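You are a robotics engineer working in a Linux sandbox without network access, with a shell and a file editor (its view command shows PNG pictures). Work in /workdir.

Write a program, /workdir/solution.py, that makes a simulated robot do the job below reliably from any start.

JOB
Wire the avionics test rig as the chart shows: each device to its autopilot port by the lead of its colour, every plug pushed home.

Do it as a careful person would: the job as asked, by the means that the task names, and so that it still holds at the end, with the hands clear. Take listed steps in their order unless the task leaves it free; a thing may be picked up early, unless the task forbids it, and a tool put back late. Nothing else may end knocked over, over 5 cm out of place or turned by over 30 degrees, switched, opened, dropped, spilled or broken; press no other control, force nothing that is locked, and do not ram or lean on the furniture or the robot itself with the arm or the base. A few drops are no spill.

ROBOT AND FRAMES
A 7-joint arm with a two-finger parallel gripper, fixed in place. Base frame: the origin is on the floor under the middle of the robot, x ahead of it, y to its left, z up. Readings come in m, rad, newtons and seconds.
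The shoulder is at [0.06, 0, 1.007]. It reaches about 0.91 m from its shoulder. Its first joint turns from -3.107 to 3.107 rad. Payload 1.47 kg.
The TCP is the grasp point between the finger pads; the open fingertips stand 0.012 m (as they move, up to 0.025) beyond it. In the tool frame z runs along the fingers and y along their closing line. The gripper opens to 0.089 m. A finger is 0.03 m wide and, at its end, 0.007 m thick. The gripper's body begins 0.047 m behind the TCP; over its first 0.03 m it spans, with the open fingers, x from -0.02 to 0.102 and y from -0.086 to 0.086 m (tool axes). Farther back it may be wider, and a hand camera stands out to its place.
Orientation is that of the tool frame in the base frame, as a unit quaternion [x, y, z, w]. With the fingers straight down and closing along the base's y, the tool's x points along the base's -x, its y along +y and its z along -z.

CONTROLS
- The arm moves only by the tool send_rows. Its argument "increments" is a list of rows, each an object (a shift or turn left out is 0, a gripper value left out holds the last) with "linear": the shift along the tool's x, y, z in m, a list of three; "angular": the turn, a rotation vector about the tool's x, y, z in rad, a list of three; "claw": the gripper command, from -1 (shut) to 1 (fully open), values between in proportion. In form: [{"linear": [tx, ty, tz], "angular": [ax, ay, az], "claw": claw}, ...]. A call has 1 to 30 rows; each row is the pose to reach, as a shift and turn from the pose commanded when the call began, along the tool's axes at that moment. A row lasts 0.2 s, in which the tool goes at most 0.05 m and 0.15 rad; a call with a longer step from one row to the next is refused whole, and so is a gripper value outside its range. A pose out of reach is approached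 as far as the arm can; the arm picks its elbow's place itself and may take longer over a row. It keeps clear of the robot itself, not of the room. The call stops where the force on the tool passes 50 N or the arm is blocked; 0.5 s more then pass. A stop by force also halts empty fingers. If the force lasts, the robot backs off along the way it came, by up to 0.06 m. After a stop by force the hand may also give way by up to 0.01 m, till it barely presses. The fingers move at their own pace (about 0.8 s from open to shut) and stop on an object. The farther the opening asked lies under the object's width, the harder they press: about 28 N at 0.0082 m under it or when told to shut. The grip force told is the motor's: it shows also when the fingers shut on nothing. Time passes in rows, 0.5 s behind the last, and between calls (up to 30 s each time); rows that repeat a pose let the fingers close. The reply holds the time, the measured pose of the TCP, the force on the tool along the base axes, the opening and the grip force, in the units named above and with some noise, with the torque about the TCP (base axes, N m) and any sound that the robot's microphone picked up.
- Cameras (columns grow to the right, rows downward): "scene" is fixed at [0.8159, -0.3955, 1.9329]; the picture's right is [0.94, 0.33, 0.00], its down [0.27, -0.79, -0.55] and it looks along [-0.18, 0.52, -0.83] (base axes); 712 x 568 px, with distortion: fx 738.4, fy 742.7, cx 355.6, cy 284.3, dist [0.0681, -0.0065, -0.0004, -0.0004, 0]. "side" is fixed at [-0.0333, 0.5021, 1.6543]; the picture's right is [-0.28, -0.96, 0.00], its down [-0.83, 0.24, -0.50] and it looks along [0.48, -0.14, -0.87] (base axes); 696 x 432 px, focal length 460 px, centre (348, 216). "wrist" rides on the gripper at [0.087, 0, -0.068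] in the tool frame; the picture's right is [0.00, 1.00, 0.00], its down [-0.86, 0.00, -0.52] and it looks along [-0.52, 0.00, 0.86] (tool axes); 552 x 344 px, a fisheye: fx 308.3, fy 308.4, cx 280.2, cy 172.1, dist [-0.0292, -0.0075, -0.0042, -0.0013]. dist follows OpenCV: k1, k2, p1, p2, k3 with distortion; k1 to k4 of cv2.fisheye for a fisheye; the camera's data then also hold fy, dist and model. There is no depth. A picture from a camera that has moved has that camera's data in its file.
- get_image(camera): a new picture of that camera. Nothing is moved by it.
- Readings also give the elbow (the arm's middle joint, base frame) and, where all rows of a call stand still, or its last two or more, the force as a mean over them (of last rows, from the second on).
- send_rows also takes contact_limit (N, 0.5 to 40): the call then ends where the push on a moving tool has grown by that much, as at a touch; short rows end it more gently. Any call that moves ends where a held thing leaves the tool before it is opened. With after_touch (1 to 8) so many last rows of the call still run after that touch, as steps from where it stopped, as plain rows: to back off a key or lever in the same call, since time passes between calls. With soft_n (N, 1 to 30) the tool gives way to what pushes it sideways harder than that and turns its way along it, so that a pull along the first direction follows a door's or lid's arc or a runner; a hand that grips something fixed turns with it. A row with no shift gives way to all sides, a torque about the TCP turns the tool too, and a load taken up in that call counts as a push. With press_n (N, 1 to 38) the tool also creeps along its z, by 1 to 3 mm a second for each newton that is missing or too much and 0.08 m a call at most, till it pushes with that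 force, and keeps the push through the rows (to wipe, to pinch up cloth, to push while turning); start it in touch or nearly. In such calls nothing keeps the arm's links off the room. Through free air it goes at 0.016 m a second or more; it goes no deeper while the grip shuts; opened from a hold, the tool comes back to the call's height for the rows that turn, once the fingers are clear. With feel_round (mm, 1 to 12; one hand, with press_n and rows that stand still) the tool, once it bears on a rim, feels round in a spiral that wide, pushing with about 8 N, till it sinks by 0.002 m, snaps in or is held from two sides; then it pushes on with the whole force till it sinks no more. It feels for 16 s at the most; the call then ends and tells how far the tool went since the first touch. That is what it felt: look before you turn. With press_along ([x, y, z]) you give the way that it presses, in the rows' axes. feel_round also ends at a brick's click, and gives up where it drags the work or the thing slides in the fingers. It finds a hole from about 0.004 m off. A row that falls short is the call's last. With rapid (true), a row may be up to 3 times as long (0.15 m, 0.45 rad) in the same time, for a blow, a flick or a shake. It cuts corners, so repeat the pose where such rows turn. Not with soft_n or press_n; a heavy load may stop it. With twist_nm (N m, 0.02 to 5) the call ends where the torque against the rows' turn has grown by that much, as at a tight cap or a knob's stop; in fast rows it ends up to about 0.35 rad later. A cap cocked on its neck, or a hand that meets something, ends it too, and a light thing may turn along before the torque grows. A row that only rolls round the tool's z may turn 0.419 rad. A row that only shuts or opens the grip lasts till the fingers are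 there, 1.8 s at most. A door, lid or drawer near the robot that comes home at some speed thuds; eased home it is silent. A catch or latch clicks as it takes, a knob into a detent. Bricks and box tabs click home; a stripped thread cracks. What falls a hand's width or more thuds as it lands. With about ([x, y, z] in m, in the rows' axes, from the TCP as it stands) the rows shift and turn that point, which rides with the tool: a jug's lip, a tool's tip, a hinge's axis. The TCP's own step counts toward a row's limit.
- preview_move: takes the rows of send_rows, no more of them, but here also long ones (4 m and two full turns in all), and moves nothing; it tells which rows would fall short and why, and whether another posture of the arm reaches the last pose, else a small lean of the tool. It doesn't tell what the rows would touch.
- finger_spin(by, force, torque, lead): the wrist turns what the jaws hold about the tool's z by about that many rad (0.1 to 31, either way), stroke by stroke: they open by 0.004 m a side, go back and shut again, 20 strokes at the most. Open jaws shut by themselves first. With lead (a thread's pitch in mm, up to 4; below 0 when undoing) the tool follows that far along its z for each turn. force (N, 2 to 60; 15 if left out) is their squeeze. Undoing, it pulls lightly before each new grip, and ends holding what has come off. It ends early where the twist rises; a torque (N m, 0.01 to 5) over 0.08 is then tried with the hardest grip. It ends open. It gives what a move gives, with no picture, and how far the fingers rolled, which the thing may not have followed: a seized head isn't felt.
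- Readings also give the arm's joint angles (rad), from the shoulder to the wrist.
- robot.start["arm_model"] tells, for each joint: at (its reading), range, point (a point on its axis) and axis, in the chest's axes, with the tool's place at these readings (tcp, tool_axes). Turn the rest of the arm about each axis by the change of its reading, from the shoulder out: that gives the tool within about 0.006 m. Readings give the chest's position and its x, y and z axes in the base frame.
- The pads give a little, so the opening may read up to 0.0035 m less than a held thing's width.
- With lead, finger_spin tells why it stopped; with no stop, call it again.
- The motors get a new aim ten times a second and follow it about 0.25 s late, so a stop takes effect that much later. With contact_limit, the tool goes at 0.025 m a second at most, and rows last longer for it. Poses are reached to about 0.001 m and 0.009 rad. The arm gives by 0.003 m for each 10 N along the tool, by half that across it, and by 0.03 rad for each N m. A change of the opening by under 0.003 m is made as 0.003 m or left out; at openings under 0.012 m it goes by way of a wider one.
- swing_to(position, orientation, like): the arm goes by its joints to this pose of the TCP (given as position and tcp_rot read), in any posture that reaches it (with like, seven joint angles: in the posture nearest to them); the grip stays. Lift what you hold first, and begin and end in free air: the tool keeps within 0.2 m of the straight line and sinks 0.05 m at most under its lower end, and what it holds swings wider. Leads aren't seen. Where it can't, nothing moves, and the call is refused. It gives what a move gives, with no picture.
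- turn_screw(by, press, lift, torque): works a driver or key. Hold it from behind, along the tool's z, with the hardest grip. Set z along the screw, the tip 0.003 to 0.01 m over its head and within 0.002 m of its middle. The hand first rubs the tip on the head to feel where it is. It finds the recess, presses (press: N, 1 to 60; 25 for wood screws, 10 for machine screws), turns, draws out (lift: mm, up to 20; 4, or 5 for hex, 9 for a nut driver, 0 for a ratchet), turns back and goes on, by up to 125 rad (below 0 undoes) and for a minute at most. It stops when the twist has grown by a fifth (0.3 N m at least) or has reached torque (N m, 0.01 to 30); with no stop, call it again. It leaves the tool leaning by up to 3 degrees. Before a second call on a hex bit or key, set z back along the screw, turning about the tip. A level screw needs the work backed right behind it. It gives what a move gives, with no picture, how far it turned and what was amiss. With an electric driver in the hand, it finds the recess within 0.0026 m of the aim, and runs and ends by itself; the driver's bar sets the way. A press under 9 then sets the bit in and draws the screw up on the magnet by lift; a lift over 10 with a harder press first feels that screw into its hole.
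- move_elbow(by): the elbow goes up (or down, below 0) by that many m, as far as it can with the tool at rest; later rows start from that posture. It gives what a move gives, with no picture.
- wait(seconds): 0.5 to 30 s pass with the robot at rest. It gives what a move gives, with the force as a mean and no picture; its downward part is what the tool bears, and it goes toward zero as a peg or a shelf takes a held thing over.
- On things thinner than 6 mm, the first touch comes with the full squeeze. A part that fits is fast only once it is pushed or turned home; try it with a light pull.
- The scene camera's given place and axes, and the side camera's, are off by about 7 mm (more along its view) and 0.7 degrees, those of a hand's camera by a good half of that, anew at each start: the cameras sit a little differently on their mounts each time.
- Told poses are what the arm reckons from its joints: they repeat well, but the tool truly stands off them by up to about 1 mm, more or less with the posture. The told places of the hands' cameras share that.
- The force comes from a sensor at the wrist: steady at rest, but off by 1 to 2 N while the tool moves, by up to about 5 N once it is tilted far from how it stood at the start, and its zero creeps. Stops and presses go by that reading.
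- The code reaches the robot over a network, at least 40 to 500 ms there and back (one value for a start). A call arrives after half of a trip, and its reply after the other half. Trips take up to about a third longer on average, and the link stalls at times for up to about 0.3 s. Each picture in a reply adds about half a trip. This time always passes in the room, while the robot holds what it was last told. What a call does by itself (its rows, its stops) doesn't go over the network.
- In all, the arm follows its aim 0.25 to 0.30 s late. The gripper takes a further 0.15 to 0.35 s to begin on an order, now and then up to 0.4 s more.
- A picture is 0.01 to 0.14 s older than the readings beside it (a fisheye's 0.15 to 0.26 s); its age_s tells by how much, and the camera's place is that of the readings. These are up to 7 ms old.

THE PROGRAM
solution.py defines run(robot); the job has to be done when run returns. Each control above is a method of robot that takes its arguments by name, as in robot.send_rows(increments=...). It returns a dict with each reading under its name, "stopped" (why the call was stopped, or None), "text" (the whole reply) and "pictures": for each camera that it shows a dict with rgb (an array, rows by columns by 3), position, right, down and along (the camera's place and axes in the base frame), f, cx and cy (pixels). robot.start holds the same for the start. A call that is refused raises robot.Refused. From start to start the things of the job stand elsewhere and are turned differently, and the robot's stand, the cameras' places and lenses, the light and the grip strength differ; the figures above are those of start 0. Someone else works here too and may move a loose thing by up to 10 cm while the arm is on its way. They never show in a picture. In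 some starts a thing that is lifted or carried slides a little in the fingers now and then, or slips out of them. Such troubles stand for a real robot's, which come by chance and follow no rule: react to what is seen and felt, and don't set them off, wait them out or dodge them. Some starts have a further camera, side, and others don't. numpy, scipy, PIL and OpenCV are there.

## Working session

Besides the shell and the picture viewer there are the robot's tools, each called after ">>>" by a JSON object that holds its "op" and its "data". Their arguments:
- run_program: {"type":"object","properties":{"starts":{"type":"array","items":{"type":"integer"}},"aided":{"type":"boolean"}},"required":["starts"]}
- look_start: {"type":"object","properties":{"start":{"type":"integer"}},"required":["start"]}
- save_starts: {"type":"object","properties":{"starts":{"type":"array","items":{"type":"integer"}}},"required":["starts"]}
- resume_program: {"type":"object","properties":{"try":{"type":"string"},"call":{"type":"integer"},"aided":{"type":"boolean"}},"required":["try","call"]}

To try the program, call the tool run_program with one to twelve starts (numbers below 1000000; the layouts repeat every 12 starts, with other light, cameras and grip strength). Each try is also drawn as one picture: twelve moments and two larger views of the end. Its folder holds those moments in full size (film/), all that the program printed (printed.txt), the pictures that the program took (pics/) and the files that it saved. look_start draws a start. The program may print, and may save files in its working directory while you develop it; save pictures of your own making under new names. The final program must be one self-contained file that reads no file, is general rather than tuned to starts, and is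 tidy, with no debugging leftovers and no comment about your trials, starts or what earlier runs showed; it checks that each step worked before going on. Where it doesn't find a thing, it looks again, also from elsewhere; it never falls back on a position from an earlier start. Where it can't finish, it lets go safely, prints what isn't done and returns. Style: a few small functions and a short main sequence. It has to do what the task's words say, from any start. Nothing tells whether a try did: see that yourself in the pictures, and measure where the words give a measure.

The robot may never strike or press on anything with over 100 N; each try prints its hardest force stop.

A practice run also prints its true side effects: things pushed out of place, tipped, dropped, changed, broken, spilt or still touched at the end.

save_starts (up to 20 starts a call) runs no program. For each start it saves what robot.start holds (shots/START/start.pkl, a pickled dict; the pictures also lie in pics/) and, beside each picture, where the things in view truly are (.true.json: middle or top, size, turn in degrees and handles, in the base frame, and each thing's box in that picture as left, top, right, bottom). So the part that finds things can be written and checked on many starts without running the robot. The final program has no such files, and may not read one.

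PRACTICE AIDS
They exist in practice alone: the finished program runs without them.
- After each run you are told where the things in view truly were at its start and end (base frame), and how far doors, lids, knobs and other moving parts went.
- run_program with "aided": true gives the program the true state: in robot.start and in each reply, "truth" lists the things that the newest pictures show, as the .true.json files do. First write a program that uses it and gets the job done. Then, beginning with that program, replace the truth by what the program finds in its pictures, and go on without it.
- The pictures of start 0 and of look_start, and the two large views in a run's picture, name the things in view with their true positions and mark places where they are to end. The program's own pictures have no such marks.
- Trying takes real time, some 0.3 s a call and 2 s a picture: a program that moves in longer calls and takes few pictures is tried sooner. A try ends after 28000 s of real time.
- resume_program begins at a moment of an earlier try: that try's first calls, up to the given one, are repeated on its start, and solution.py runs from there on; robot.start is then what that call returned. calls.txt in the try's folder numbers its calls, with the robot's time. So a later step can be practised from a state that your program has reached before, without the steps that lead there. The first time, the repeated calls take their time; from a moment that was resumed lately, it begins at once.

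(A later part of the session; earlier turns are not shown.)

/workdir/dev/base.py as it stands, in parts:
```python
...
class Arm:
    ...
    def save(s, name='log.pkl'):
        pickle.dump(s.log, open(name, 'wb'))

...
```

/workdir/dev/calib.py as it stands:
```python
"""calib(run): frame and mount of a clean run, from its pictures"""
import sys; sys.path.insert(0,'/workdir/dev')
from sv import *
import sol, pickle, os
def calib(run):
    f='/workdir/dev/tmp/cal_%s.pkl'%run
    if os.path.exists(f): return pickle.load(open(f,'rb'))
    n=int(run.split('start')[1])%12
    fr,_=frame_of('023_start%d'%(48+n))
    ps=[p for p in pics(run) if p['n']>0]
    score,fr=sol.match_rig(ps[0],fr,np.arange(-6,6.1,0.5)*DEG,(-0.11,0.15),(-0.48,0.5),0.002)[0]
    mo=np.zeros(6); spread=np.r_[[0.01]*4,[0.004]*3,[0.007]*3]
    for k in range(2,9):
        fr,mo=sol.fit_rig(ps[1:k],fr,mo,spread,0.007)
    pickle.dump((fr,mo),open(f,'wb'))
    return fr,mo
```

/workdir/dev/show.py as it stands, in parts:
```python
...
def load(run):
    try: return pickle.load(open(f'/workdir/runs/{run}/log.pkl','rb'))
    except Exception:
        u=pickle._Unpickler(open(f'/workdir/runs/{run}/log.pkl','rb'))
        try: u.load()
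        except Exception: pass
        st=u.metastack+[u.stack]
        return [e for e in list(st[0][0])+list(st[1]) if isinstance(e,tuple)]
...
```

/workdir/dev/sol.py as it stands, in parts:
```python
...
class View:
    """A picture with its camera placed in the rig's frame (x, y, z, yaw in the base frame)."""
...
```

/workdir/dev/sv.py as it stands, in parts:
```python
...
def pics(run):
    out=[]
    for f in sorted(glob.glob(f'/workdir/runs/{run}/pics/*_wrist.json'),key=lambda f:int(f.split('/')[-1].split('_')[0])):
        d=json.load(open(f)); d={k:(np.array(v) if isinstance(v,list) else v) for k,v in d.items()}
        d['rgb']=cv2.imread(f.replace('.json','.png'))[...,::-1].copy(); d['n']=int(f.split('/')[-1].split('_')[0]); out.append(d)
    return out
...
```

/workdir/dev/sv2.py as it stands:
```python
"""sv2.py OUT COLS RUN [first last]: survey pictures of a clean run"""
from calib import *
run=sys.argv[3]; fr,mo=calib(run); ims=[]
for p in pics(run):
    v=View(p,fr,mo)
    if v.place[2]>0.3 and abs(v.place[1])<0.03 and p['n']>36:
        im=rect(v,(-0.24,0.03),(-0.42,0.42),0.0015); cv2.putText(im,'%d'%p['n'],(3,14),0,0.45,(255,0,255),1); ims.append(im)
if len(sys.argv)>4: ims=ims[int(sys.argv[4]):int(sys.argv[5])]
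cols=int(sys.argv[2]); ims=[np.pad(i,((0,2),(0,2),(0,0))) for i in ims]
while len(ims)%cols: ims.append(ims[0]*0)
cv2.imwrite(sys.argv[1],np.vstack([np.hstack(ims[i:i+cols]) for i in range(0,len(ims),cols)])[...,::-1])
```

>>> {"op": "run_program", "data": {"starts": [72,73,74,75,76,77,78,79,80,81,82,83], "aided": false}}

```text
start 72: the program ran to its end; ended at 701 s after 317 calls; force stops 0; side effects: none; picture: runs/031_start72/film.png
truly, at the start (base frame, m): orange lead middle [0.664, 0.128, 0.732]; orange plug middle [0.542, 0.259, 0.736], turned 43.0 degrees; orange plug middle [0.785, -0.004, 0.736], turned -137.0 degrees; yellow lead middle [0.671, 0.258, 0.732]; yellow plug middle [0.568, 0.404, 0.736], turned 35.0 degrees; yellow plug middle [0.775, 0.112, 0.736], turned -145.0 degrees; purple lead middle [0.618, 0.115, 0.732]; purple plug middle [0.493, 0.244, 0.736], turned 44.0 degrees; purple plug middle [0.741, -0.014, 0.736], turned -136.0 degrees; white lead middle [0.365, 0.435, 0.732]; white plug middle [0.24, 0.564, 0.736], turned 44.0 degrees; white plug middle [0.49, 0.307, 0.736], turned -136.0 degrees; blue lead middle [0.291, 0.455, 0.732]; blue plug middle [0.172, 0.588, 0.736], turned 42.0 degrees; blue plug middle [0.411, 0.321, 0.736], turned -138.0 degrees; green lead middle [0.481, 0.444, 0.732]
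truly, at the end (base frame, m): orange lead middle [0.378, 0.495, 0.745]; orange plug middle [0.355, 0.631, 0.76], turned -44.0 degrees; orange plug middle [0.512, 0.474, 0.76], turned -46.0 degrees; yellow lead middle [0.428, 0.453, 0.743]; yellow plug middle [0.394, 0.592, 0.76], turned -44.0 degrees; yellow plug middle [0.563, 0.423, 0.76], turned -45.0 degrees; purple lead middle [0.418, 0.439, 0.744]; purple plug middle [0.433, 0.553, 0.76], turned -45.0 degrees; purple plug middle [0.538, 0.448, 0.76], turned -45.0 degrees; white lead middle [0.482, 0.386, 0.743]; white plug middle [0.472, 0.514, 0.76], turned -45.0 degrees; white plug middle [0.614, 0.372, 0.76], turned -45.0 degrees; blue lead middle [0.58, 0.279, 0.745]; blue plug middle [0.589, 0.397, 0.76], turned -45.0 degrees; blue plug middle [0.705, 0.281, 0.76], turned -45.0 degrees; green lead middle [0.632, 0.228, 0.742]
All leads are plugged in.

start 73: the program ran to its end; ended at 840 s after 386 calls; force stops 0; side effects: none; picture: runs/031_start73/film.png
truly, at the start (base frame, m): orange lead middle [0.748, 0.13, 0.732]; orange plug middle [0.61, 0.245, 0.736], turned 50.0 degrees; orange plug middle [0.886, 0.016, 0.736], turned -130.0 degrees; yellow lead middle [0.669, 0.095, 0.732]; yellow plug middle [0.549, 0.228, 0.736], turned 42.0 degrees; yellow plug middle [0.79, -0.037, 0.736], turned -138.0 degrees; purple lead middle [0.616, 0.04, 0.732]; purple plug middle [0.48, 0.158, 0.736], turned 49.0 degrees; purple plug middle [0.751, -0.077, 0.736], turned -131.0 degrees; white lead middle [0.334, 0.381, 0.732]; white plug middle [0.208, 0.508, 0.736], turned 45.0 degrees; white plug middle [0.461, 0.254, 0.736], turned -135.0 degrees; blue lead middle [0.295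, 0.363, 0.732]; blue plug middle [0.166, 0.487, 0.736], turned 46.0 degrees; blue plug middle [0.424, 0.238, 0.736], turned -134.0 degrees; green lead middle [0.453, 0.432, 0.732]
truly, at the end (base frame, m): orange lead middle [0.38, 0.424, 0.744]; orange plug middle [0.355, 0.56, 0.76], turned -44.0 degrees; orange plug middle [0.512, 0.403, 0.76], turned -45.0 degrees; yellow lead middle [0.428, 0.382, 0.744]; yellow plug middle [0.394, 0.521, 0.76], turned -45.0 degrees; yellow plug middle [0.563, 0.352, 0.76], turned -46.0 degrees; purple lead middle [0.417, 0.369, 0.745]; purple plug middle [0.433, 0.482, 0.76], turned -45.0 degrees; purple plug middle [0.538, 0.378, 0.76], turned -45.0 degrees; white lead middle [0.482, 0.316, 0.744]; white plug middle [0.472, 0.443, 0.76], turned -45.0 degrees; white plug middle [0.614, 0.301, 0.76], turned -45.0 degrees; blue lead middle [0.579, 0.209, 0.745]; blue plug middle [0.589, 0.327, 0.76], turned -45.0 degrees; blue plug middle [0.705, 0.21, 0.76], turned -45.0 degrees; green lead middle [0.638, 0.153, 0.742]
All leads are plugged in.

start 74: the program ran to its end; ended at 868 s after 399 calls; force stops 0; side effects: none; picture: runs/031_start74/film.png
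truly, at the start (base frame, m): orange lead middle [0.556, -0.276, 0.732]; orange plug middle [0.552, -0.096, 0.736], turned 1.0 degrees; orange plug middle [0.559, -0.455, 0.736], turned -179.0 degrees; yellow lead middle [0.673, -0.239, 0.732]; yellow plug middle [0.671, -0.059, 0.736], turned 1.0 degrees; yellow plug middle [0.675, -0.418, 0.736], turned -179.0 degrees; purple lead middle [0.51, -0.283, 0.732]; purple plug middle [0.509, -0.104, 0.736], turned 0.0 degrees; purple plug middle [0.511, -0.462, 0.736], turned -180.0 degrees; white lead middle [0.641, 0.12, 0.733]; white plug middle [0.675, 0.296, 0.736], turned -11.0 degrees; white plug middle [0.607, -0.056, 0.736], turned 169.0 degrees; blue lead middle [0.548, 0.179, 0.733]; blue plug middle [0.544, 0.357, 0.736], turned 0.0 degrees; blue plug middle [0.549, 0.001, 0.736], turned 178.0 degrees; green lead middle [0.645, 0.19, 0.733]
truly, at the end (base frame, m): orange lead middle [0.618, 0.183, 0.744]; orange plug middle [0.697, 0.295, 0.76], turned -90.0 degrees; orange plug middle [0.696, 0.074, 0.76], turned -91.0 degrees; yellow lead middle [0.623, 0.117, 0.743]; yellow plug middle [0.697, 0.24, 0.76], turned -89.0 degrees; yellow plug middle [0.697, 0.002, 0.76], turned -90.0 degrees; purple lead middle [0.604, 0.11, 0.744]; purple plug middle [0.697, 0.185, 0.76], turned -90.0 degrees; purple plug middle [0.697, 0.037, 0.76], turned -90.0 degrees; white lead middle [0.624, 0.034, 0.744]; white plug middle [0.697, 0.13, 0.76], turned -90.0 degrees; white plug middle [0.697, -0.071, 0.76], turned -90.0 degrees; blue lead middle [0.607, -0.112, 0.745]; blue plug middle [0.697, -0.035, 0.76], turned -90.0 degrees; blue plug middle [0.697, -0.2, 0.76], turned -90.0 degrees; green lead middle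 [0.611, -0.182, 0.742]
All leads are plugged in.

start 75: the program ran to its end; ended at 768 s after 342 calls; force stops 0; side effects: none; picture: runs/031_start75/film.png
truly, at the start (base frame, m): orange lead middle [0.413, -0.257, 0.732]; orange plug middle [0.414, -0.078, 0.736], turned 0.0 degrees; orange plug middle [0.412, -0.436, 0.736], turned 180.0 degrees; yellow lead middle [0.507, -0.279, 0.732]; yellow plug middle [0.481, -0.102, 0.736], turned 8.0 degrees; yellow plug middle [0.532, -0.457, 0.736], turned -172.0 degrees; purple lead middle [0.362, -0.265, 0.732]; purple plug middle [0.357, -0.086, 0.736], turned 2.0 degrees; purple plug middle [0.367, -0.444, 0.736], turned -178.0 degrees; white lead middle [0.414, 0.195, 0.732]; white plug middle [0.422, 0.374, 0.736], turned -3.0 degrees; white plug middle [0.406, 0.016, 0.736], turned 177.0 degrees; blue lead middle [0.352, 0.163, 0.732]; blue plug middle [0.358, 0.342, 0.736], turned -2.0 degrees; blue plug middle [0.346, -0.017, 0.736], turned 178.0 degrees; green lead middle [0.532, 0.086, 0.732]
truly, at the end (base frame, m): orange lead middle [0.468, 0.181, 0.744]; orange plug middle [0.547, 0.295, 0.76], turned -89.0 degrees; orange plug middle [0.547, 0.073, 0.76], turned -90.0 degrees; yellow lead middle [0.473, 0.117, 0.743]; yellow plug middle [0.547, 0.24, 0.76], turned -89.0 degrees; yellow plug middle [0.547, 0.001, 0.76], turned -90.0 degrees; purple lead middle [0.455, 0.115, 0.745]; purple plug middle [0.546, 0.185, 0.76], turned -90.0 degrees; purple plug middle [0.547, 0.037, 0.76], turned -90.0 degrees; white lead middle [0.464, 0.033, 0.744]; white plug middle [0.547, 0.13, 0.76], turned -89.0 degrees; white plug middle [0.547, -0.071, 0.76], turned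 -90.0 degrees; blue lead middle [0.457, -0.114, 0.745]; blue plug middle [0.547, -0.035, 0.76], turned -90.0 degrees; blue plug middle [0.547, -0.2, 0.76], turned -90.0 degrees; green lead middle [0.461, -0.182, 0.742]
All leads are plugged in.

start 76: the program ran to its end; ended at 742 s after 328 calls; force stops 0; side effects: none; picture: runs/031_start76/film.png
truly, at the start (base frame, m): orange lead middle [0.504, -0.21, 0.732]; orange plug middle [0.506, -0.031, 0.736], turned -1.0 degrees; orange plug middle [0.502, -0.389, 0.736], turned 179.0 degrees; yellow lead middle [0.638, -0.21, 0.732]; yellow plug middle [0.649, -0.031, 0.736], turned -3.0 degrees; yellow plug middle [0.628, -0.389, 0.736], turned 177.0 degrees; purple lead middle [0.456, -0.221, 0.732]; purple plug middle [0.454, -0.041, 0.736], turned 1.0 degrees; purple plug middle [0.458, -0.4, 0.736], turned -179.0 degrees; white lead middle [0.518, 0.242, 0.732]; white plug middle [0.516, 0.421, 0.736], turned 0.0 degrees; white plug middle [0.519, 0.063, 0.736], turned -180.0 degrees; blue lead middle [0.458, 0.197, 0.732]; blue plug middle [0.446, 0.376, 0.736], turned 4.0 degrees; blue plug middle [0.471, 0.018, 0.736], turned -176.0 degrees; green lead middle [0.64, 0.232, 0.732]
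truly, at the end (base frame, m): orange lead middle [0.567, 0.233, 0.744]; orange plug middle [0.647, 0.345, 0.76], turned -89.0 degrees; orange plug middle [0.646, 0.124, 0.76], turned -91.0 degrees; yellow lead middle [0.572, 0.167, 0.743]; yellow plug middle [0.646, 0.29, 0.76], turned -88.0 degrees; yellow plug middle [0.647, 0.052, 0.76], turned -90.0 degrees; purple lead middle [0.556, 0.167, 0.744]; purple plug middle [0.647, 0.235, 0.76], turned -90.0 degrees; purple plug middle [0.647, 0.087, 0.76], turned -90.0 degrees; white lead middle [0.564, 0.083, 0.743]; white plug middle [0.647, 0.18, 0.76], turned -90.0 degrees; white plug middle [0.647, -0.021, 0.76], turned -90.0 degrees; blue lead middle [0.557, -0.062, 0.745]; blue plug middle [0.647, 0.015, 0.76], turned -90.0 degrees; blue plug middle [0.647, -0.15, 0.76], turned -90.0 degrees; green lead middle [0.559, -0.134, 0.742]
All leads are plugged in.

start 77: the program ran to its end; ended at 796 s after 372 calls; force stops 0; side effects: none; picture: runs/031_start77/film.png
truly, at the start (base frame, m): orange lead middle [0.419, -0.172, 0.732]; orange plug middle [0.419, 0.007, 0.736], turned 0.0 degrees; orange plug middle [0.419, -0.351, 0.736], turned -180.0 degrees; yellow lead middle [0.482, -0.166, 0.732]; yellow plug middle [0.489, 0.014, 0.736], turned -2.0 degrees; yellow plug middle [0.475, -0.345, 0.736], turned 178.0 degrees; purple lead middle [0.357, -0.157, 0.732]; purple plug middle [0.36, 0.022, 0.736], turned -1.0 degrees; purple plug middle [0.354, -0.336, 0.736], turned 179.0 degrees; white lead middle [0.418, 0.286, 0.732]; white plug middle [0.419, 0.466, 0.736], turned 0.0 degrees; white plug middle [0.417, 0.107, 0.736], turned 180.0 degrees; blue lead middle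 [0.346, 0.287, 0.732]; blue plug middle [0.346, 0.466, 0.736], turned 0.0 degrees; blue plug middle [0.347, 0.108, 0.736], turned -180.0 degrees; green lead middle [0.519, 0.268, 0.732]
truly, at the end (base frame, m): orange lead middle [0.468, 0.281, 0.743]; orange plug middle [0.547, 0.395, 0.76], turned -89.0 degrees; orange plug middle [0.547, 0.173, 0.76], turned -90.0 degrees; yellow lead middle [0.474, 0.218, 0.743]; yellow plug middle [0.547, 0.34, 0.76], turned -90.0 degrees; yellow plug middle [0.547, 0.101, 0.76], turned -90.0 degrees; purple lead middle [0.456, 0.216, 0.745]; purple plug middle [0.547, 0.285, 0.76], turned -90.0 degrees; purple plug middle [0.547, 0.137, 0.76], turned -90.0 degrees; white lead middle [0.464, 0.134, 0.744]; white plug middle [0.547, 0.23, 0.76], turned -90.0 degrees; white plug middle [0.547, 0.029, 0.76], turned -90.0 degrees; blue lead middle [0.457, -0.013, 0.745]; blue plug middle [0.547, 0.065, 0.76], turned -90.0 degrees; blue plug middle [0.547, -0.1, 0.76], turned -90.0 degrees; green lead middle [0.463, -0.079, 0.742]
All leads are plugged in.

start 78: the program ran to its end; ended at 986 s after 401 calls; force stops 0; side effects: none; picture: runs/031_start78/film.png
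truly, at the start (base frame, m): orange lead middle [0.177, -0.541, 0.732]; orange plug middle [0.302, -0.412, 0.736], turned -44.0 degrees; orange plug middle [0.053, -0.669, 0.736], turned 136.0 degrees; yellow lead middle [0.238, -0.643, 0.732]; yellow plug middle [0.371, -0.523, 0.736], turned -48.0 degrees; yellow plug middle [0.104, -0.763, 0.736], turned 132.0 degrees; purple lead middle [0.139, -0.52, 0.732]; purple plug middle [0.261, -0.388, 0.736], turned -43.0 degrees; purple plug middle [0.018, -0.651, 0.736], turned 137.0 degrees; white lead middle [0.478, -0.237, 0.732]; white plug middle [0.603, -0.108, 0.736], turned -44.0 degrees; white plug middle [0.353, -0.365, 0.736], turned 136.0 degrees; blue lead middle [0.47, -0.182, 0.732]; blue plug middle [0.593, -0.052, 0.736], turned -43.0 degrees; blue plug middle [0.347, -0.313, 0.736], turned 137.0 degrees; green lead middle [0.606, -0.305, 0.732]
truly, at the end (base frame, m): orange lead middle [0.531, -0.272, 0.744]; orange plug middle [0.666, -0.249, 0.76], turned -134.0 degrees; orange plug middle [0.509, -0.406, 0.76], turned -136.0 degrees; yellow lead middle [0.489, -0.323, 0.743]; yellow plug middle [0.627, -0.288, 0.76], turned -135.0 degrees; yellow plug middle [0.458, -0.457, 0.76], turned -135.0 degrees; purple lead middle [0.475, -0.311, 0.744]; purple plug middle [0.589, -0.327, 0.76], turned -135.0 degrees; purple plug middle [0.484, -0.431, 0.76], turned -135.0 degrees; white lead middle [0.422, -0.376, 0.743]; white plug middle [0.55, -0.366, 0.76], turned -135.0 degrees; white plug middle [0.407, -0.508, 0.76], turned -135.0 degrees; blue lead middle [0.317, -0.472, 0.745]; blue plug middle [0.432, -0.482, 0.76], turned -135.0 degrees; blue plug middle [0.316, -0.599, 0.76], turned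 -135.0 degrees; green lead middle [0.268, -0.522, 0.742]
All leads are plugged in.

start 79: the program ran to its end; ended at 822 s after 378 calls; force stops 0; side effects: none; picture: runs/031_start79/film.png
truly, at the start (base frame, m): orange lead middle [0.599, 0.128, 0.732]; orange plug middle [0.471, 0.253, 0.736], turned 45.0 degrees; orange plug middle [0.726, 0.002, 0.736], turned -135.0 degrees; yellow lead middle [0.683, 0.231, 0.732]; yellow plug middle [0.544, 0.355, 0.736], turned 52.0 degrees; yellow plug middle [0.828, 0.136, 0.736], turned -128.0 degrees; purple lead middle [0.555, 0.109, 0.732]; purple plug middle [0.425, 0.233, 0.736], turned 46.0 degrees; purple plug middle [0.684, -0.015, 0.736], turned -134.0 degrees; white lead middle [0.277, 0.452, 0.732]; white plug middle [0.151, 0.58, 0.736], turned 45.0 degrees; white plug middle [0.403, 0.325, 0.736], turned -135.0 degrees; blue lead middle [0.223, 0.431, 0.732]; blue plug middle [0.107, 0.567, 0.736], turned 41.0 degrees; blue plug middle [0.341, 0.295, 0.736], turned -139.0 degrees; green lead middle [0.403, 0.458, 0.732]
truly, at the end (base frame, m): orange lead middle [0.308, 0.495, 0.744]; orange plug middle [0.284, 0.631, 0.76], turned -45.0 degrees; orange plug middle [0.441, 0.474, 0.76], turned -45.0 degrees; yellow lead middle [0.371, 0.45, 0.744]; yellow plug middle [0.323, 0.592, 0.76], turned -44.0 degrees; yellow plug middle [0.492, 0.423, 0.76], turned -45.0 degrees; purple lead middle [0.346, 0.44, 0.744]; purple plug middle [0.362, 0.553, 0.76], turned -45.0 degrees; purple plug middle [0.467, 0.449, 0.76], turned -45.0 degrees; white lead middle [0.412, 0.386, 0.743]; white plug middle [0.401, 0.514, 0.76], turned -44.0 degrees; white plug middle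 [0.543, 0.372, 0.76], turned -45.0 degrees; blue lead middle [0.509, 0.279, 0.745]; blue plug middle [0.518, 0.397, 0.76], turned -45.0 degrees; blue plug middle [0.634, 0.281, 0.76], turned -45.0 degrees; green lead middle [0.561, 0.233, 0.742]
All leads are plugged in.

start 80: the program ran to its end; ended at 824 s after 359 calls; force stops 0; side effects: none; picture: runs/031_start80/film.png
truly, at the start (base frame, m): orange lead middle [0.56, -0.268, 0.732]; orange plug middle [0.568, -0.089, 0.736], turned -3.0 degrees; orange plug middle [0.552, -0.447, 0.736], turned 177.0 degrees; yellow lead middle [0.7, -0.284, 0.732]; yellow plug middle [0.688, -0.102, 0.736], turned 8.0 degrees; yellow plug middle [0.738, -0.457, 0.736], turned -172.0 degrees; purple lead middle [0.506, -0.288, 0.732]; purple plug middle [0.497, -0.109, 0.736], turned 3.0 degrees; purple plug middle [0.516, -0.467, 0.736], turned -177.0 degrees; white lead middle [0.563, 0.177, 0.732]; white plug middle [0.562, 0.356, 0.736], turned 0.0 degrees; white plug middle [0.565, -0.002, 0.736], turned -180.0 degrees; blue lead middle [0.498, 0.193, 0.732]; blue plug middle [0.498, 0.372, 0.736], turned 0.0 degrees; blue plug middle [0.498, 0.014, 0.736], turned 180.0 degrees; green lead middle [0.687, 0.203, 0.732]
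truly, at the end (base frame, m): orange lead middle [0.62, 0.177, 0.743]; orange plug middle [0.697, 0.296, 0.76], turned -90.0 degrees; orange plug middle [0.697, 0.073, 0.76], turned -90.0 degrees; yellow lead middle [0.625, 0.11, 0.743]; yellow plug middle [0.697, 0.24, 0.76], turned -89.0 degrees; yellow plug middle [0.697, 0.002, 0.76], turned -90.0 degrees; purple lead middle [0.605, 0.116, 0.745]; purple plug middle [0.697, 0.186, 0.76], turned -90.0 degrees; purple plug middle [0.697, 0.037, 0.761], turned -90.0 degrees; white lead middle [0.614, 0.033, 0.744]; white plug middle [0.697, 0.13, 0.76], turned -90.0 degrees; white plug middle [0.697, -0.071, 0.76], turned -91.0 degrees; blue lead middle [0.607, -0.112, 0.744]; blue plug middle [0.697, -0.035, 0.76], turned -90.0 degrees; blue plug middle [0.697, -0.2, 0.76], turned -90.0 degrees; green lead middle [0.611, -0.181, 0.743]
All leads are plugged in.

start 81: the program ran to its end; ended at 846 s after 390 calls; force stops 0; side effects: none; picture: runs/031_start81/film.png
truly, at the start (base frame, m): orange lead middle [0.553, -0.272, 0.732]; orange plug middle [0.55, -0.093, 0.736], turned 1.0 degrees; orange plug middle [0.556, -0.451, 0.736], turned -179.0 degrees; yellow lead middle [0.631, -0.244, 0.732]; yellow plug middle [0.666, -0.068, 0.736], turned -11.0 degrees; yellow plug middle [0.597, -0.42, 0.736], turned 169.0 degrees; purple lead middle [0.516, -0.248, 0.732]; purple plug middle [0.51, -0.069, 0.736], turned 2.0 degrees; purple plug middle [0.521, -0.427, 0.736], turned -178.0 degrees; white lead middle [0.561, 0.187, 0.732]; white plug middle [0.558, 0.367, 0.736], turned 1.0 degrees; white plug middle [0.564, 0.008, 0.736], turned -179.0 degrees; blue lead middle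 [0.559, 0.116, 0.737]; blue plug middle [0.539, 0.296, 0.736], turned 8.0 degrees; blue plug middle [0.59, -0.059, 0.736], turned -172.0 degrees; green lead middle [0.672, 0.212, 0.732]
truly, at the end (base frame, m): orange lead middle [0.617, 0.181, 0.746]; orange plug middle [0.697, 0.295, 0.76], turned -89.0 degrees; orange plug middle [0.697, 0.073, 0.76], turned -90.0 degrees; yellow lead middle [0.623, 0.119, 0.743]; yellow plug middle [0.697, 0.24, 0.76], turned -89.0 degrees; yellow plug middle [0.697, 0.002, 0.76], turned -91.0 degrees; purple lead middle [0.606, 0.116, 0.743]; purple plug middle [0.697, 0.186, 0.76], turned -90.0 degrees; purple plug middle [0.697, 0.037, 0.76], turned -90.0 degrees; white lead middle [0.612, 0.031, 0.746]; white plug middle [0.696, 0.13, 0.76], turned -90.0 degrees; white plug middle [0.697, -0.071, 0.76], turned -90.0 degrees; blue lead middle [0.608, -0.115, 0.747]; blue plug middle [0.697, -0.035, 0.76], turned -90.0 degrees; blue plug middle [0.696, -0.2, 0.76], turned -90.0 degrees; green lead middle [0.609, -0.18, 0.742]
All leads are plugged in.

start 82: the program ran to its end; ended at 798 s after 376 calls; force stops 0; side effects: none; picture: runs/031_start82/film.png
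truly, at the start (base frame, m): orange lead middle [0.219, -0.5, 0.732]; orange plug middle [0.377, -0.414, 0.736], turned -61.0 degrees; orange plug middle [0.062, -0.585, 0.736], turned 119.0 degrees; yellow lead middle [0.216, -0.504, 0.733]; yellow plug middle [0.323, -0.376, 0.736], turned -58.0 degrees; yellow plug middle [0.114, -0.636, 0.736], turned 123.0 degrees; purple lead middle [0.166, -0.418, 0.732]; purple plug middle [0.298, -0.297, 0.736], turned -47.0 degrees; purple plug middle [0.034, -0.539, 0.736], turned 132.0 degrees; white lead middle [0.514, -0.149, 0.732]; white plug middle [0.64, -0.022, 0.736], turned -45.0 degrees; white plug middle [0.387, -0.275, 0.736], turned 135.0 degrees; blue lead middle [0.48, -0.124, 0.732]; blue plug middle [0.6, 0.009, 0.736], turned -42.0 degrees; blue plug middle [0.36, -0.257, 0.736], turned 138.0 degrees; green lead middle [0.571, -0.219, 0.732]
truly, at the end (base frame, m): orange lead middle [0.531, -0.201, 0.742]; orange plug middle [0.666, -0.178, 0.76], turned -135.0 degrees; orange plug middle [0.509, -0.335, 0.76], turned -135.0 degrees; yellow lead middle [0.493, -0.254, 0.744]; yellow plug middle [0.627, -0.217, 0.76], turned -135.0 degrees; yellow plug middle [0.459, -0.386, 0.76], turned -136.0 degrees; purple lead middle [0.475, -0.24, 0.744]; purple plug middle [0.589, -0.256, 0.76], turned -135.0 degrees; purple plug middle [0.484, -0.361, 0.76], turned -135.0 degrees; white lead middle [0.423, -0.305, 0.743]; white plug middle [0.55, -0.295, 0.76], turned -135.0 degrees; white plug middle [0.407, -0.437, 0.76], turned -135.0 degrees; blue lead middle [0.313, -0.404, 0.746]; blue plug middle [0.433, -0.412, 0.76], turned -135.0 degrees; blue plug middle [0.316, -0.528, 0.76], turned -135.0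 degrees; green lead middle [0.262, -0.455, 0.742]
All leads are plugged in.

start 83: the program ran to its end; ended at 1691 s after 881 calls; force stops 0; side effects: none; picture: runs/031_start83/film.png
truly, at the start (base frame, m): orange lead middle [0.514, -0.248, 0.732]; orange plug middle [0.518, -0.069, 0.736], turned -1.0 degrees; orange plug middle [0.509, -0.427, 0.736], turned 179.0 degrees; yellow lead middle [0.619, -0.259, 0.732]; yellow plug middle [0.614, -0.079, 0.736], turned 2.0 degrees; yellow plug middle [0.625, -0.438, 0.736], turned -178.0 degrees; purple lead middle [0.459, -0.288, 0.732]; purple plug middle [0.465, -0.109, 0.736], turned -2.0 degrees; purple plug middle [0.452, -0.467, 0.736], turned 178.0 degrees; white lead middle [0.516, 0.198, 0.732]; white plug middle [0.52, 0.377, 0.736], turned -1.0 degrees; white plug middle [0.511, 0.019, 0.736], turned 179.0 degrees; blue lead middle [0.473, 0.154, 0.732]; blue plug middle [0.472, 0.333, 0.736], turned 0.0 degrees; blue plug middle [0.474, -0.025, 0.736], turned -180.0 degrees; green lead middle [0.622, 0.175, 0.732]
truly, at the end (base frame, m): orange lead middle [0.585, 0.165, 0.739]; orange plug middle [0.647, 0.295, 0.76], turned -90.0 degrees; orange plug middle [0.628, -0.002, 0.736], turned -147.0 degrees; yellow lead middle [0.602, 0.116, 0.747]; yellow plug middle [0.647, 0.24, 0.76], turned -88.0 degrees; yellow plug middle [0.647, 0.001, 0.76], turned -90.0 degrees; purple lead middle [0.556, 0.117, 0.743]; purple plug middle [0.646, 0.186, 0.76], turned -90.0 degrees; purple plug middle [0.647, 0.037, 0.76], turned -90.0 degrees; white lead middle [0.562, 0.031, 0.745]; white plug middle [0.647, 0.13, 0.76], turned -90.0 degrees; white plug middle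 [0.646, -0.071, 0.76], turned -91.0 degrees; blue lead middle [0.56, -0.106, 0.745]; blue plug middle [0.647, -0.035, 0.76], turned -90.0 degrees; blue plug middle [0.647, -0.2, 0.76], turned -90.0 degrees; green lead middle [0.563, -0.179, 0.742]
the orange plug does not go into 1
the orange plug is not where it was
the orange plug is not where it was
the orange plug is not where it was
the orange plug is not where it was
the orange plug is not where it was
the orange plug is not where it was
the orange plug is not where it was
the orange plug is not where it was
the orange plug is not where it was
the orange plug is not where it was
the orange plug is not where it was
the orange plug is not where it was
the orange plug is not where it was
the orange plug is not where it was
the orange plug is not where it was
the orange plug is not where it was
the orange plug is not where it was
the orange plug is not where it was
the orange plug is not where it was
the orange plug is not where it was
the orange plug is not where it was
the orange plug is not where it was
the orange plug is not where it was
the orange plug is not where it was
the orange plug is not where it was
the orange plug is not where it was
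the orange plug is not where it was
the orange plug is not where it was
the orange plug is not where it was
the orange plug is not where it was
the orange plug is not where it was
the orange plug is not where it was
Not plugged in: 1
```

```bash
cd /workdir/dev; python3 sv2.py /tmp/s83.png 3 031_start83 0 21; cat > t62.py <<'EOF'
from calib import *
run=sys.argv[1]; fr,mo=calib(run); print(fr,mo)
for p in pics(run):
    if int(sys.argv[2])<=p['n']<=int(sys.argv[3]):
        v=View(p,fr,mo); print(p['n'],np.round(v.place*1e3), p.get('time_s'))
EOF
python3 t62.py 031_start83 150 400 | tr '\n' ';'
```

```text
[ 0.66093933 -0.03635011  0.73043855 -0.00127562] [-0.00239167 -0.00305622 -0.00529085 -0.00370795  0.01000354 -0.00091055];152 [-69.   1. 393.] None;155 [-55.  -9. 193.] None;163 [ 42.  37. 151.] None;172 [-69.   2. 393.] None;176 [-83. -45. 193.] None;185 [  43. -303.  150.] None;194 [-68.   1. 392.] None;197 [-72.  11. 192.] None;205 [ 42. -70. 151.] None;213 [-68.   1. 392.] None;217 [-141.  -22.  193.] None;226 [ 43. 332. 151.] None;231 [ 43. 331. 151.] None;241 [-68.   1. 392.] None;244 [-76.  10. 192.] None;258 [-69.   1. 393.] None;261 [-52.  78. 192.] None;275 [-69.   2. 392.] None;278 [-90. 100. 193.] None;286 [ 42. 109. 150.] None;293 [ 45. 110. 151.] None;299 [ 45. 109. 149.] None;305 [ 44. 110. 151.] None;312 [ 45. 109. 150.] None;324 [-69.   2. 392.] None;327 [-68. 251. 392.] None;330 [ -68. -248.  392.] None;333 [-33.  13. 193.] None;338 [-68.   1. 392.] None;341 [-68. 252. 392.] None;345 [ -68. -249.  393.] None;348 [-33.  12. 192.] None;353 [-68.   2. 393.] None;356 [-67. 250. 392.] None;359 [ -68. -248.  393.] None;362 [-33.  13. 192.] None;368 [-68.   3. 392.] None;371 [-68. 251. 392.] None;374 [ -68. -249.  392.] None;377 [-34.  13. 193.] None;382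 [-68.   1. 393.] None;385 [-69. 250. 392.] None;389 [ -69. -248.  392.] None;392 [-33.  13. 193.] None;397 [-69.   2. 393.] None;400 [-68. 252. 393.] None;
```

View /tmp/s83.png

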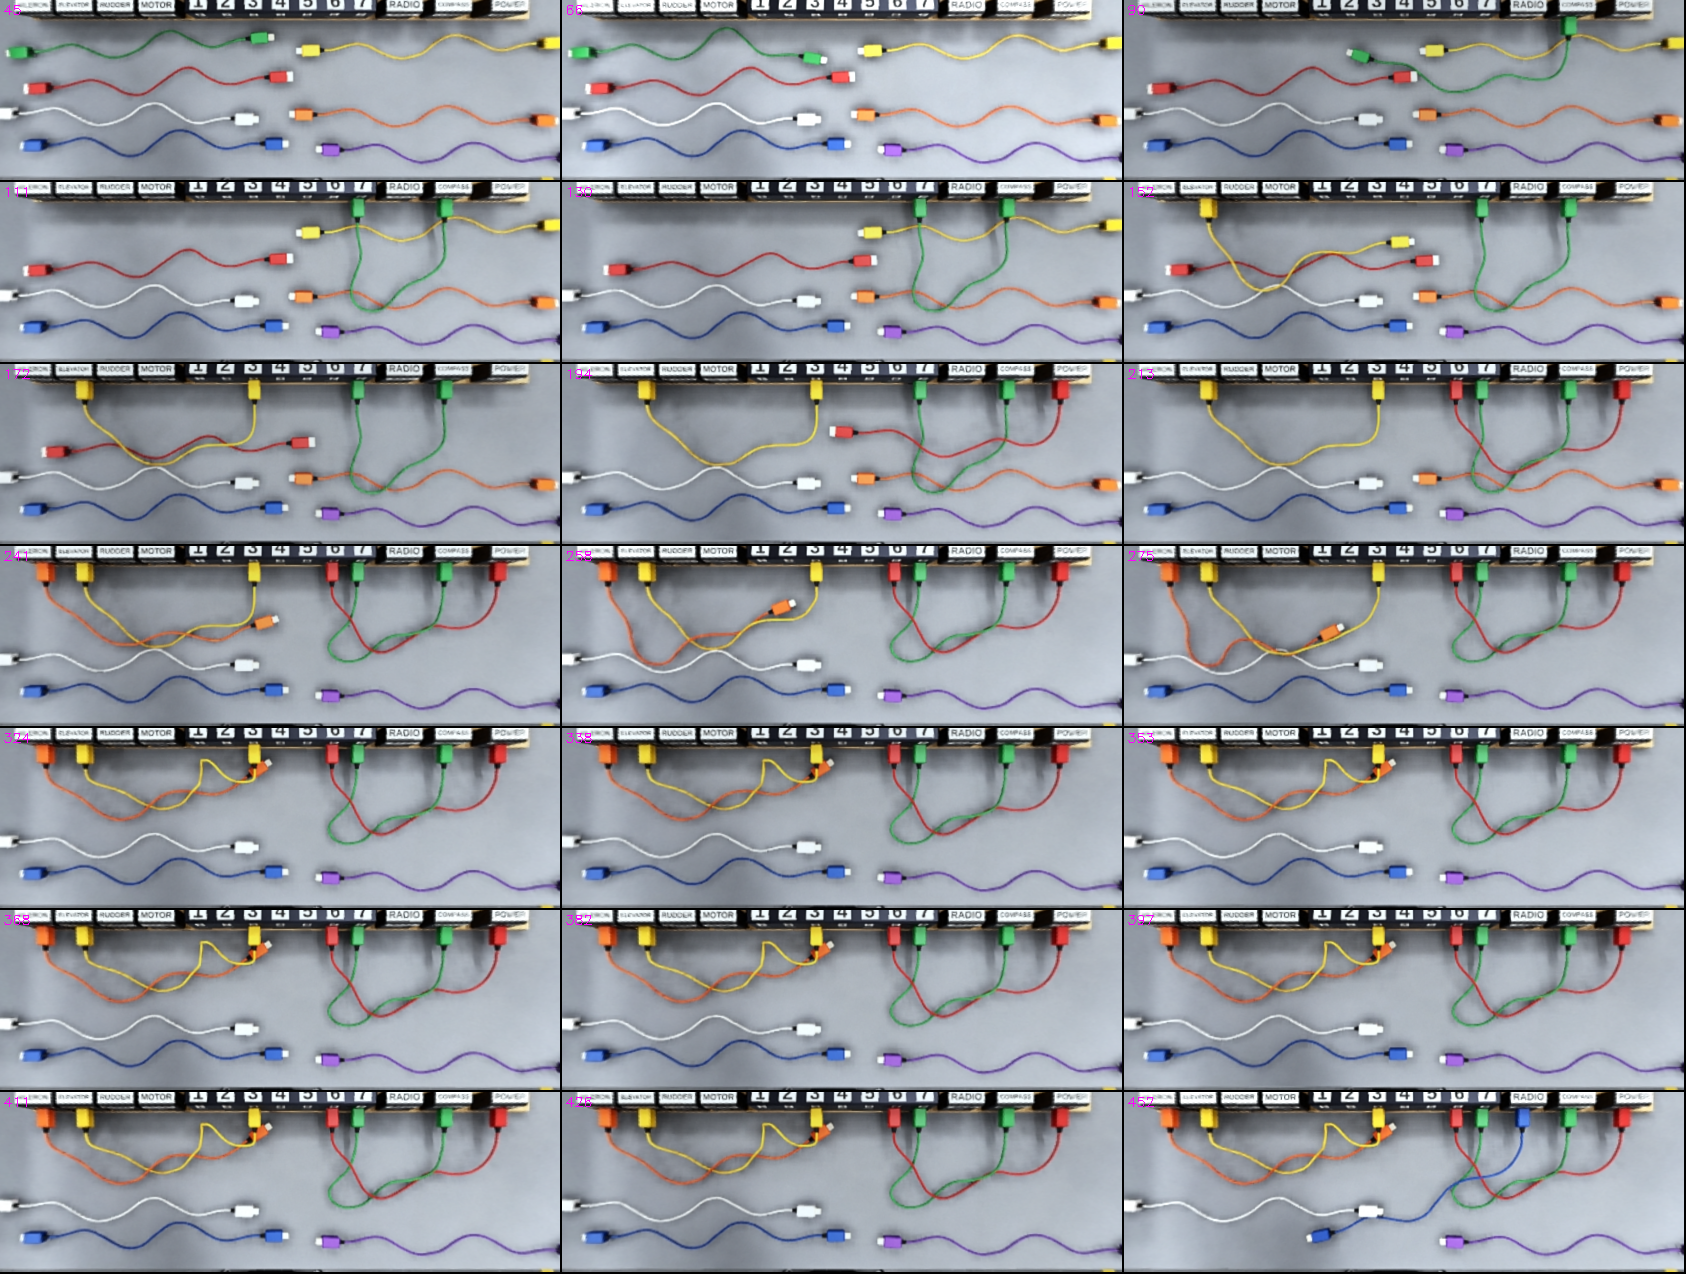

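```bash
cd /workdir; python3 - <<'EOF'
from PIL import Image, ImageDraw
ids=['244','261','278','286','293','299','305','312','333']
W=Image.new('RGB',(552*3,344*3))
for i,k in enumerate(ids):
    im=Image.open(f'runs/031_start83/pics/{k}_wrist.png').convert('RGB')
    ImageDraw.Draw(im).text((4,4),k,fill=(255,0,0))
    W.paste(im,(552*(i%3),344*(i//3)))
W.save('/tmp/a.png')
EOF
sed -n 195,290p runs/031_start83/calls.txt | tr '\n' ';'; ls runs/031_start83/film
```

```text
195 439.5 s send_rows;196 442.4 s send_rows;197 445.4 s send_rows;198 447.1 s send_rows;199 448.9 s send_rows;200 450.8 s swing_to;201 452.7 s send_rows;202 453.8 s wait;203 454.0 s get_image;204 458.0 s swing_to;205 459.1 s wait;206 459.3 s get_image;207 463.9 s send_rows;208 465.0 s send_rows;209 466.9 s send_rows;210 468.5 s send_rows;211 473.1 s send_rows;212 474.4 s send_rows;213 475.7 s send_rows;214 479.8 s send_rows;215 481.1 s send_rows;216 482.6 s swing_to;217 484.2 s send_rows;218 485.4 s wait;219 485.6 s get_image;220 489.5 s swing_to;221 490.6 s wait;222 490.8 s get_image;223 495.1 s send_rows;224 496.1 s send_rows;225 498.2 s send_rows;226 499.5 s send_rows;227 503.8 s send_rows;228 505.3 s send_rows;229 506.6 s send_rows;230 510.6 s send_rows;231 511.9 s send_rows;232 514.1 s swing_to;233 516.5 s send_rows;234 517.7 s wait;235 517.8 s get_image;236 521.9 s swing_to;237 523.0 s wait;238 523.2 s get_image;239 525.4 s send_rows;240 526.3 s send_rows;241 528.4 s send_rows;242 534.1 s send_rows;243 539.6 s send_rows;244 540.8 s wait;245 541.0 s get_image;246 543.3 s send_rows;247 547.3 s send_rows;248 550.3 s send_rows;249 552.8 s send_rows;250 553.9 s wait;251 554.1 s get_image;252 556.6 s send_rows;253 560.5 s send_rows;254 563.4 s send_rows;255 566.0 s send_rows;256 567.2 s wait;257 567.4 s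 get_image;258 570.2 s send_rows;259 574.1 s send_rows;260 576.8 s send_rows;261 579.5 s send_rows;262 580.6 s wait;263 580.8 s get_image;264 583.8 s send_rows;265 587.7 s send_rows;266 590.5 s send_rows;267 593.2 s send_rows;268 594.3 s wait;269 594.5 s get_image;270 597.4 s send_rows;271 601.3 s send_rows;272 603.9 s send_rows;273 606.6 s send_rows;274 607.9 s send_rows;275 610.5 s send_rows;276 611.9 s send_rows;277 614.1 s swing_to;278 616.6 s send_rows;279 617.7 s wait;280 617.9 s get_image;281 621.5 s swing_to;282 622.6 s wait;283 622.8 s get_image;284 626.8 s swing_to;285 627.9 s wait;286 628.1 s get_image;287 633.0 s swing_to;288 634.1 s wait;289 634.3 s get_image;290 635.4 s send_rows;00_0s.png
01_58s.png
02_93s.png
03_172s.png
04_248s.png
05_396s.png
06_554s.png
07_806s.png
08_948s.png
09_1173s.png
10_1375s.png
11_1691s.png
```

View /tmp/a.png

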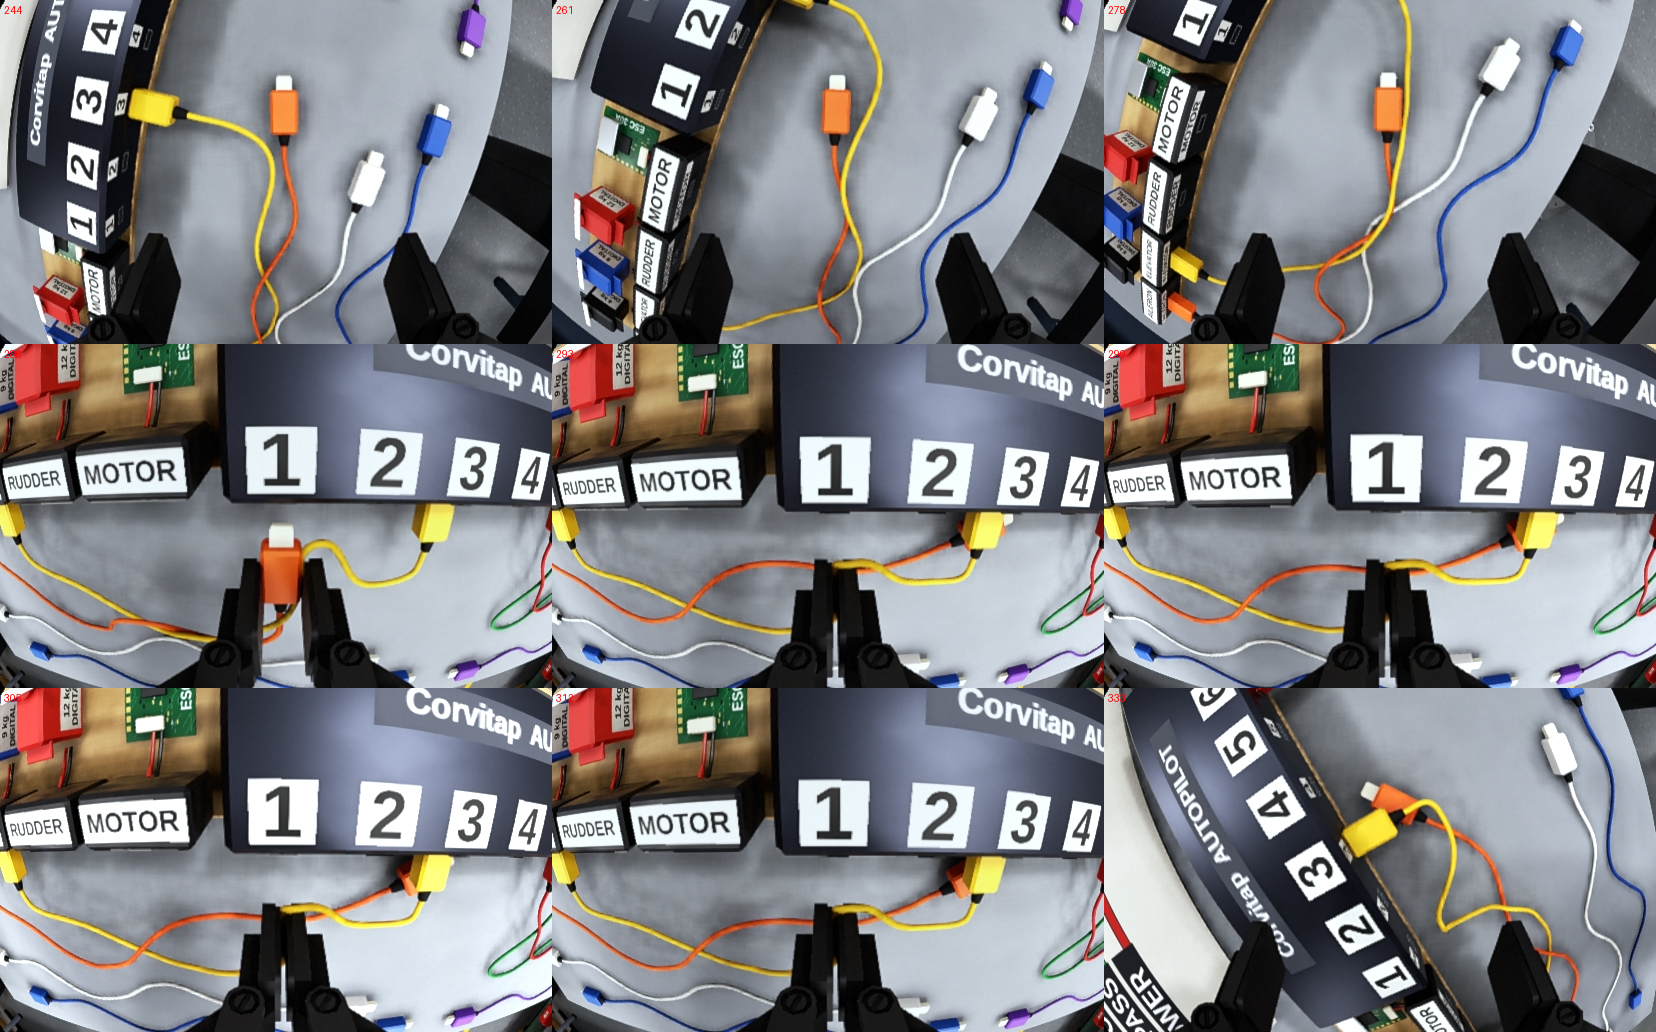

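```bash
cd /workdir/dev; cat > t63.py <<'EOF'
from calib import *
import glob
run='031_start83'; P={p['n']:p for p in pics(run)}
def g(n): return cv2.cvtColor(P[n]['rgb'],cv2.COLOR_RGB2GRAY).astype(np.float32)
def shift(a,b,x0):
    t=cv2.resize(a[300:326,x0-12:x0+12],None,fx=8,fy=8,interpolation=cv2.INTER_CUBIC); s=cv2.resize(b[296:330,x0-40:x0+40],None,fx=8,fy=8,interpolation=cv2.INTER_CUBIC)
    r=cv2.matchTemplate(s,t,cv2.TM_CCOEFF_NORMED); i,j=np.unravel_index(r.argmax(),r.shape); return j/8-28
for n in (163,205,226,286,293): print(n, shift(g(163),g(n),349)-shift(g(163),g(n),222))
ws=[]
for r in sorted(glob.glob('/workdir/runs/02[2-6]_start*')):
    run=os.path.basename(r)
    if not os.path.exists(r+'/log.pkl'): continue
    log=load(run); last=None; cur=None
    for e in log:
        if e[0]=='call' and 'position' in e[3]: last=e[3]
        if e[0]=='in' and e[1]=='take': wd=e[2][3] if len(e[2])>3 and isinstance(e[2][3],float) else 0.016; col=e[2][1]['colour']
        if e[0] in('out','err') and e[1]=='take' and wd<0.02 and last['finger_force']>10:
            w=round(last['gripper_width']*1e3,1); ws.append(w)
            if w>16.5 or w<15.5: print(run,col,w,e[0])
import collections; print(sorted(collections.Counter(ws).items()))
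EOF
python3 t63.py
```

```text
163 0.0
205 -0.25
226 -0.375
286 5.125
293 -42.5
022_start38 yellow 13.2 err
022_start38 yellow 13.2 err
022_start38 yellow 12.8 err
022_start46 orange 17.0 out
023_start50 green 13.2 out
023_start50 green 13.2 out
023_start50 green 13.2 out
023_start50 green 13.2 out
023_start50 green 13.2 out
023_start50 orange 14.4 out
023_start50 orange 13.6 out
023_start50 orange 13.6 out
023_start50 orange 13.2 out
023_start50 orange 12.8 out
023_start50 orange 13.2 out
023_start50 green 18.8 err
023_start50 green 13.2 out
023_start50 green 20.4 err
023_start50 green 20.4 err
023_start50 green 13.6 out
023_start57 green 17.3 out
023_start57 yellow 13.2 out
023_start57 yellow 13.2 out
023_start57 yellow 13.2 out
023_start57 yellow 13.5 out
023_start57 yellow 13.2 out
023_start57 yellow 13.2 out
023_start57 yellow 13.2 out
023_start57 yellow 13.2 out
023_start57 yellow 12.7 out
023_start57 yellow 13.2 out
023_start57 yellow 12.7 out
023_start57 yellow 13.2 out
023_start57 yellow 13.2 out
023_start57 yellow 13.2 out
023_start57 yellow 13.2 out
023_start57 yellow 13.2 out
023_start57 yellow 13.2 out
023_start57 yellow 12.7 out
023_start57 yellow 12.7 out
023_start57 yellow 13.2 out
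023_start57 yellow 13.2 out
023_start57 yellow 13.2 out
023_start57 yellow 12.7 out
023_start57 yellow 13.2 out
023_start57 yellow 13.2 out
023_start57 yellow 13.2 out
023_start57 yellow 13.2 out
023_start57 yellow 13.2 out
023_start57 yellow 13.2 out
023_start57 yellow 13.2 out
023_start57 yellow 13.2 out
023_start57 yellow 12.7 out
023_start57 yellow 12.7 out
023_start57 yellow 13.2 out
023_start58 blue 17.2 out
024_start5 yellow 16.7 out
025_start1 green 12.9 out
025_start1 green 13.1 out
025_start1 green 12.9 out
025_start1 green 12.9 out
025_start10 red 12.9 out
025_start14 white 12.7 out
025_start2 white 13.3 out
025_start5 white 17.3 out
026_start1 green 13.1 out
026_start1 green 13.1 out
026_start1 green 13.1 out
026_start13 red 13.7 out
026_start13 red 13.3 out
026_start14 orange 16.7 out
026_start50 white 13.2 out
[(12.7, 8), (12.8, 2), (12.9, 4), (13.1, 4), (13.2, 37), (13.3, 2), (13.5, 1), (13.6, 3), (13.7, 1), (14.4, 1), (15.5, 1), (15.6, 2), (15.8, 15), (15.9, 156), (16.0, 370), (16.1, 188), (16.3, 7), (16.4, 12), (16.5, 2), (16.7, 2), (17.0, 1), (17.2, 1), (17.3, 2), (18.8, 1), (20.4, 2)]
```

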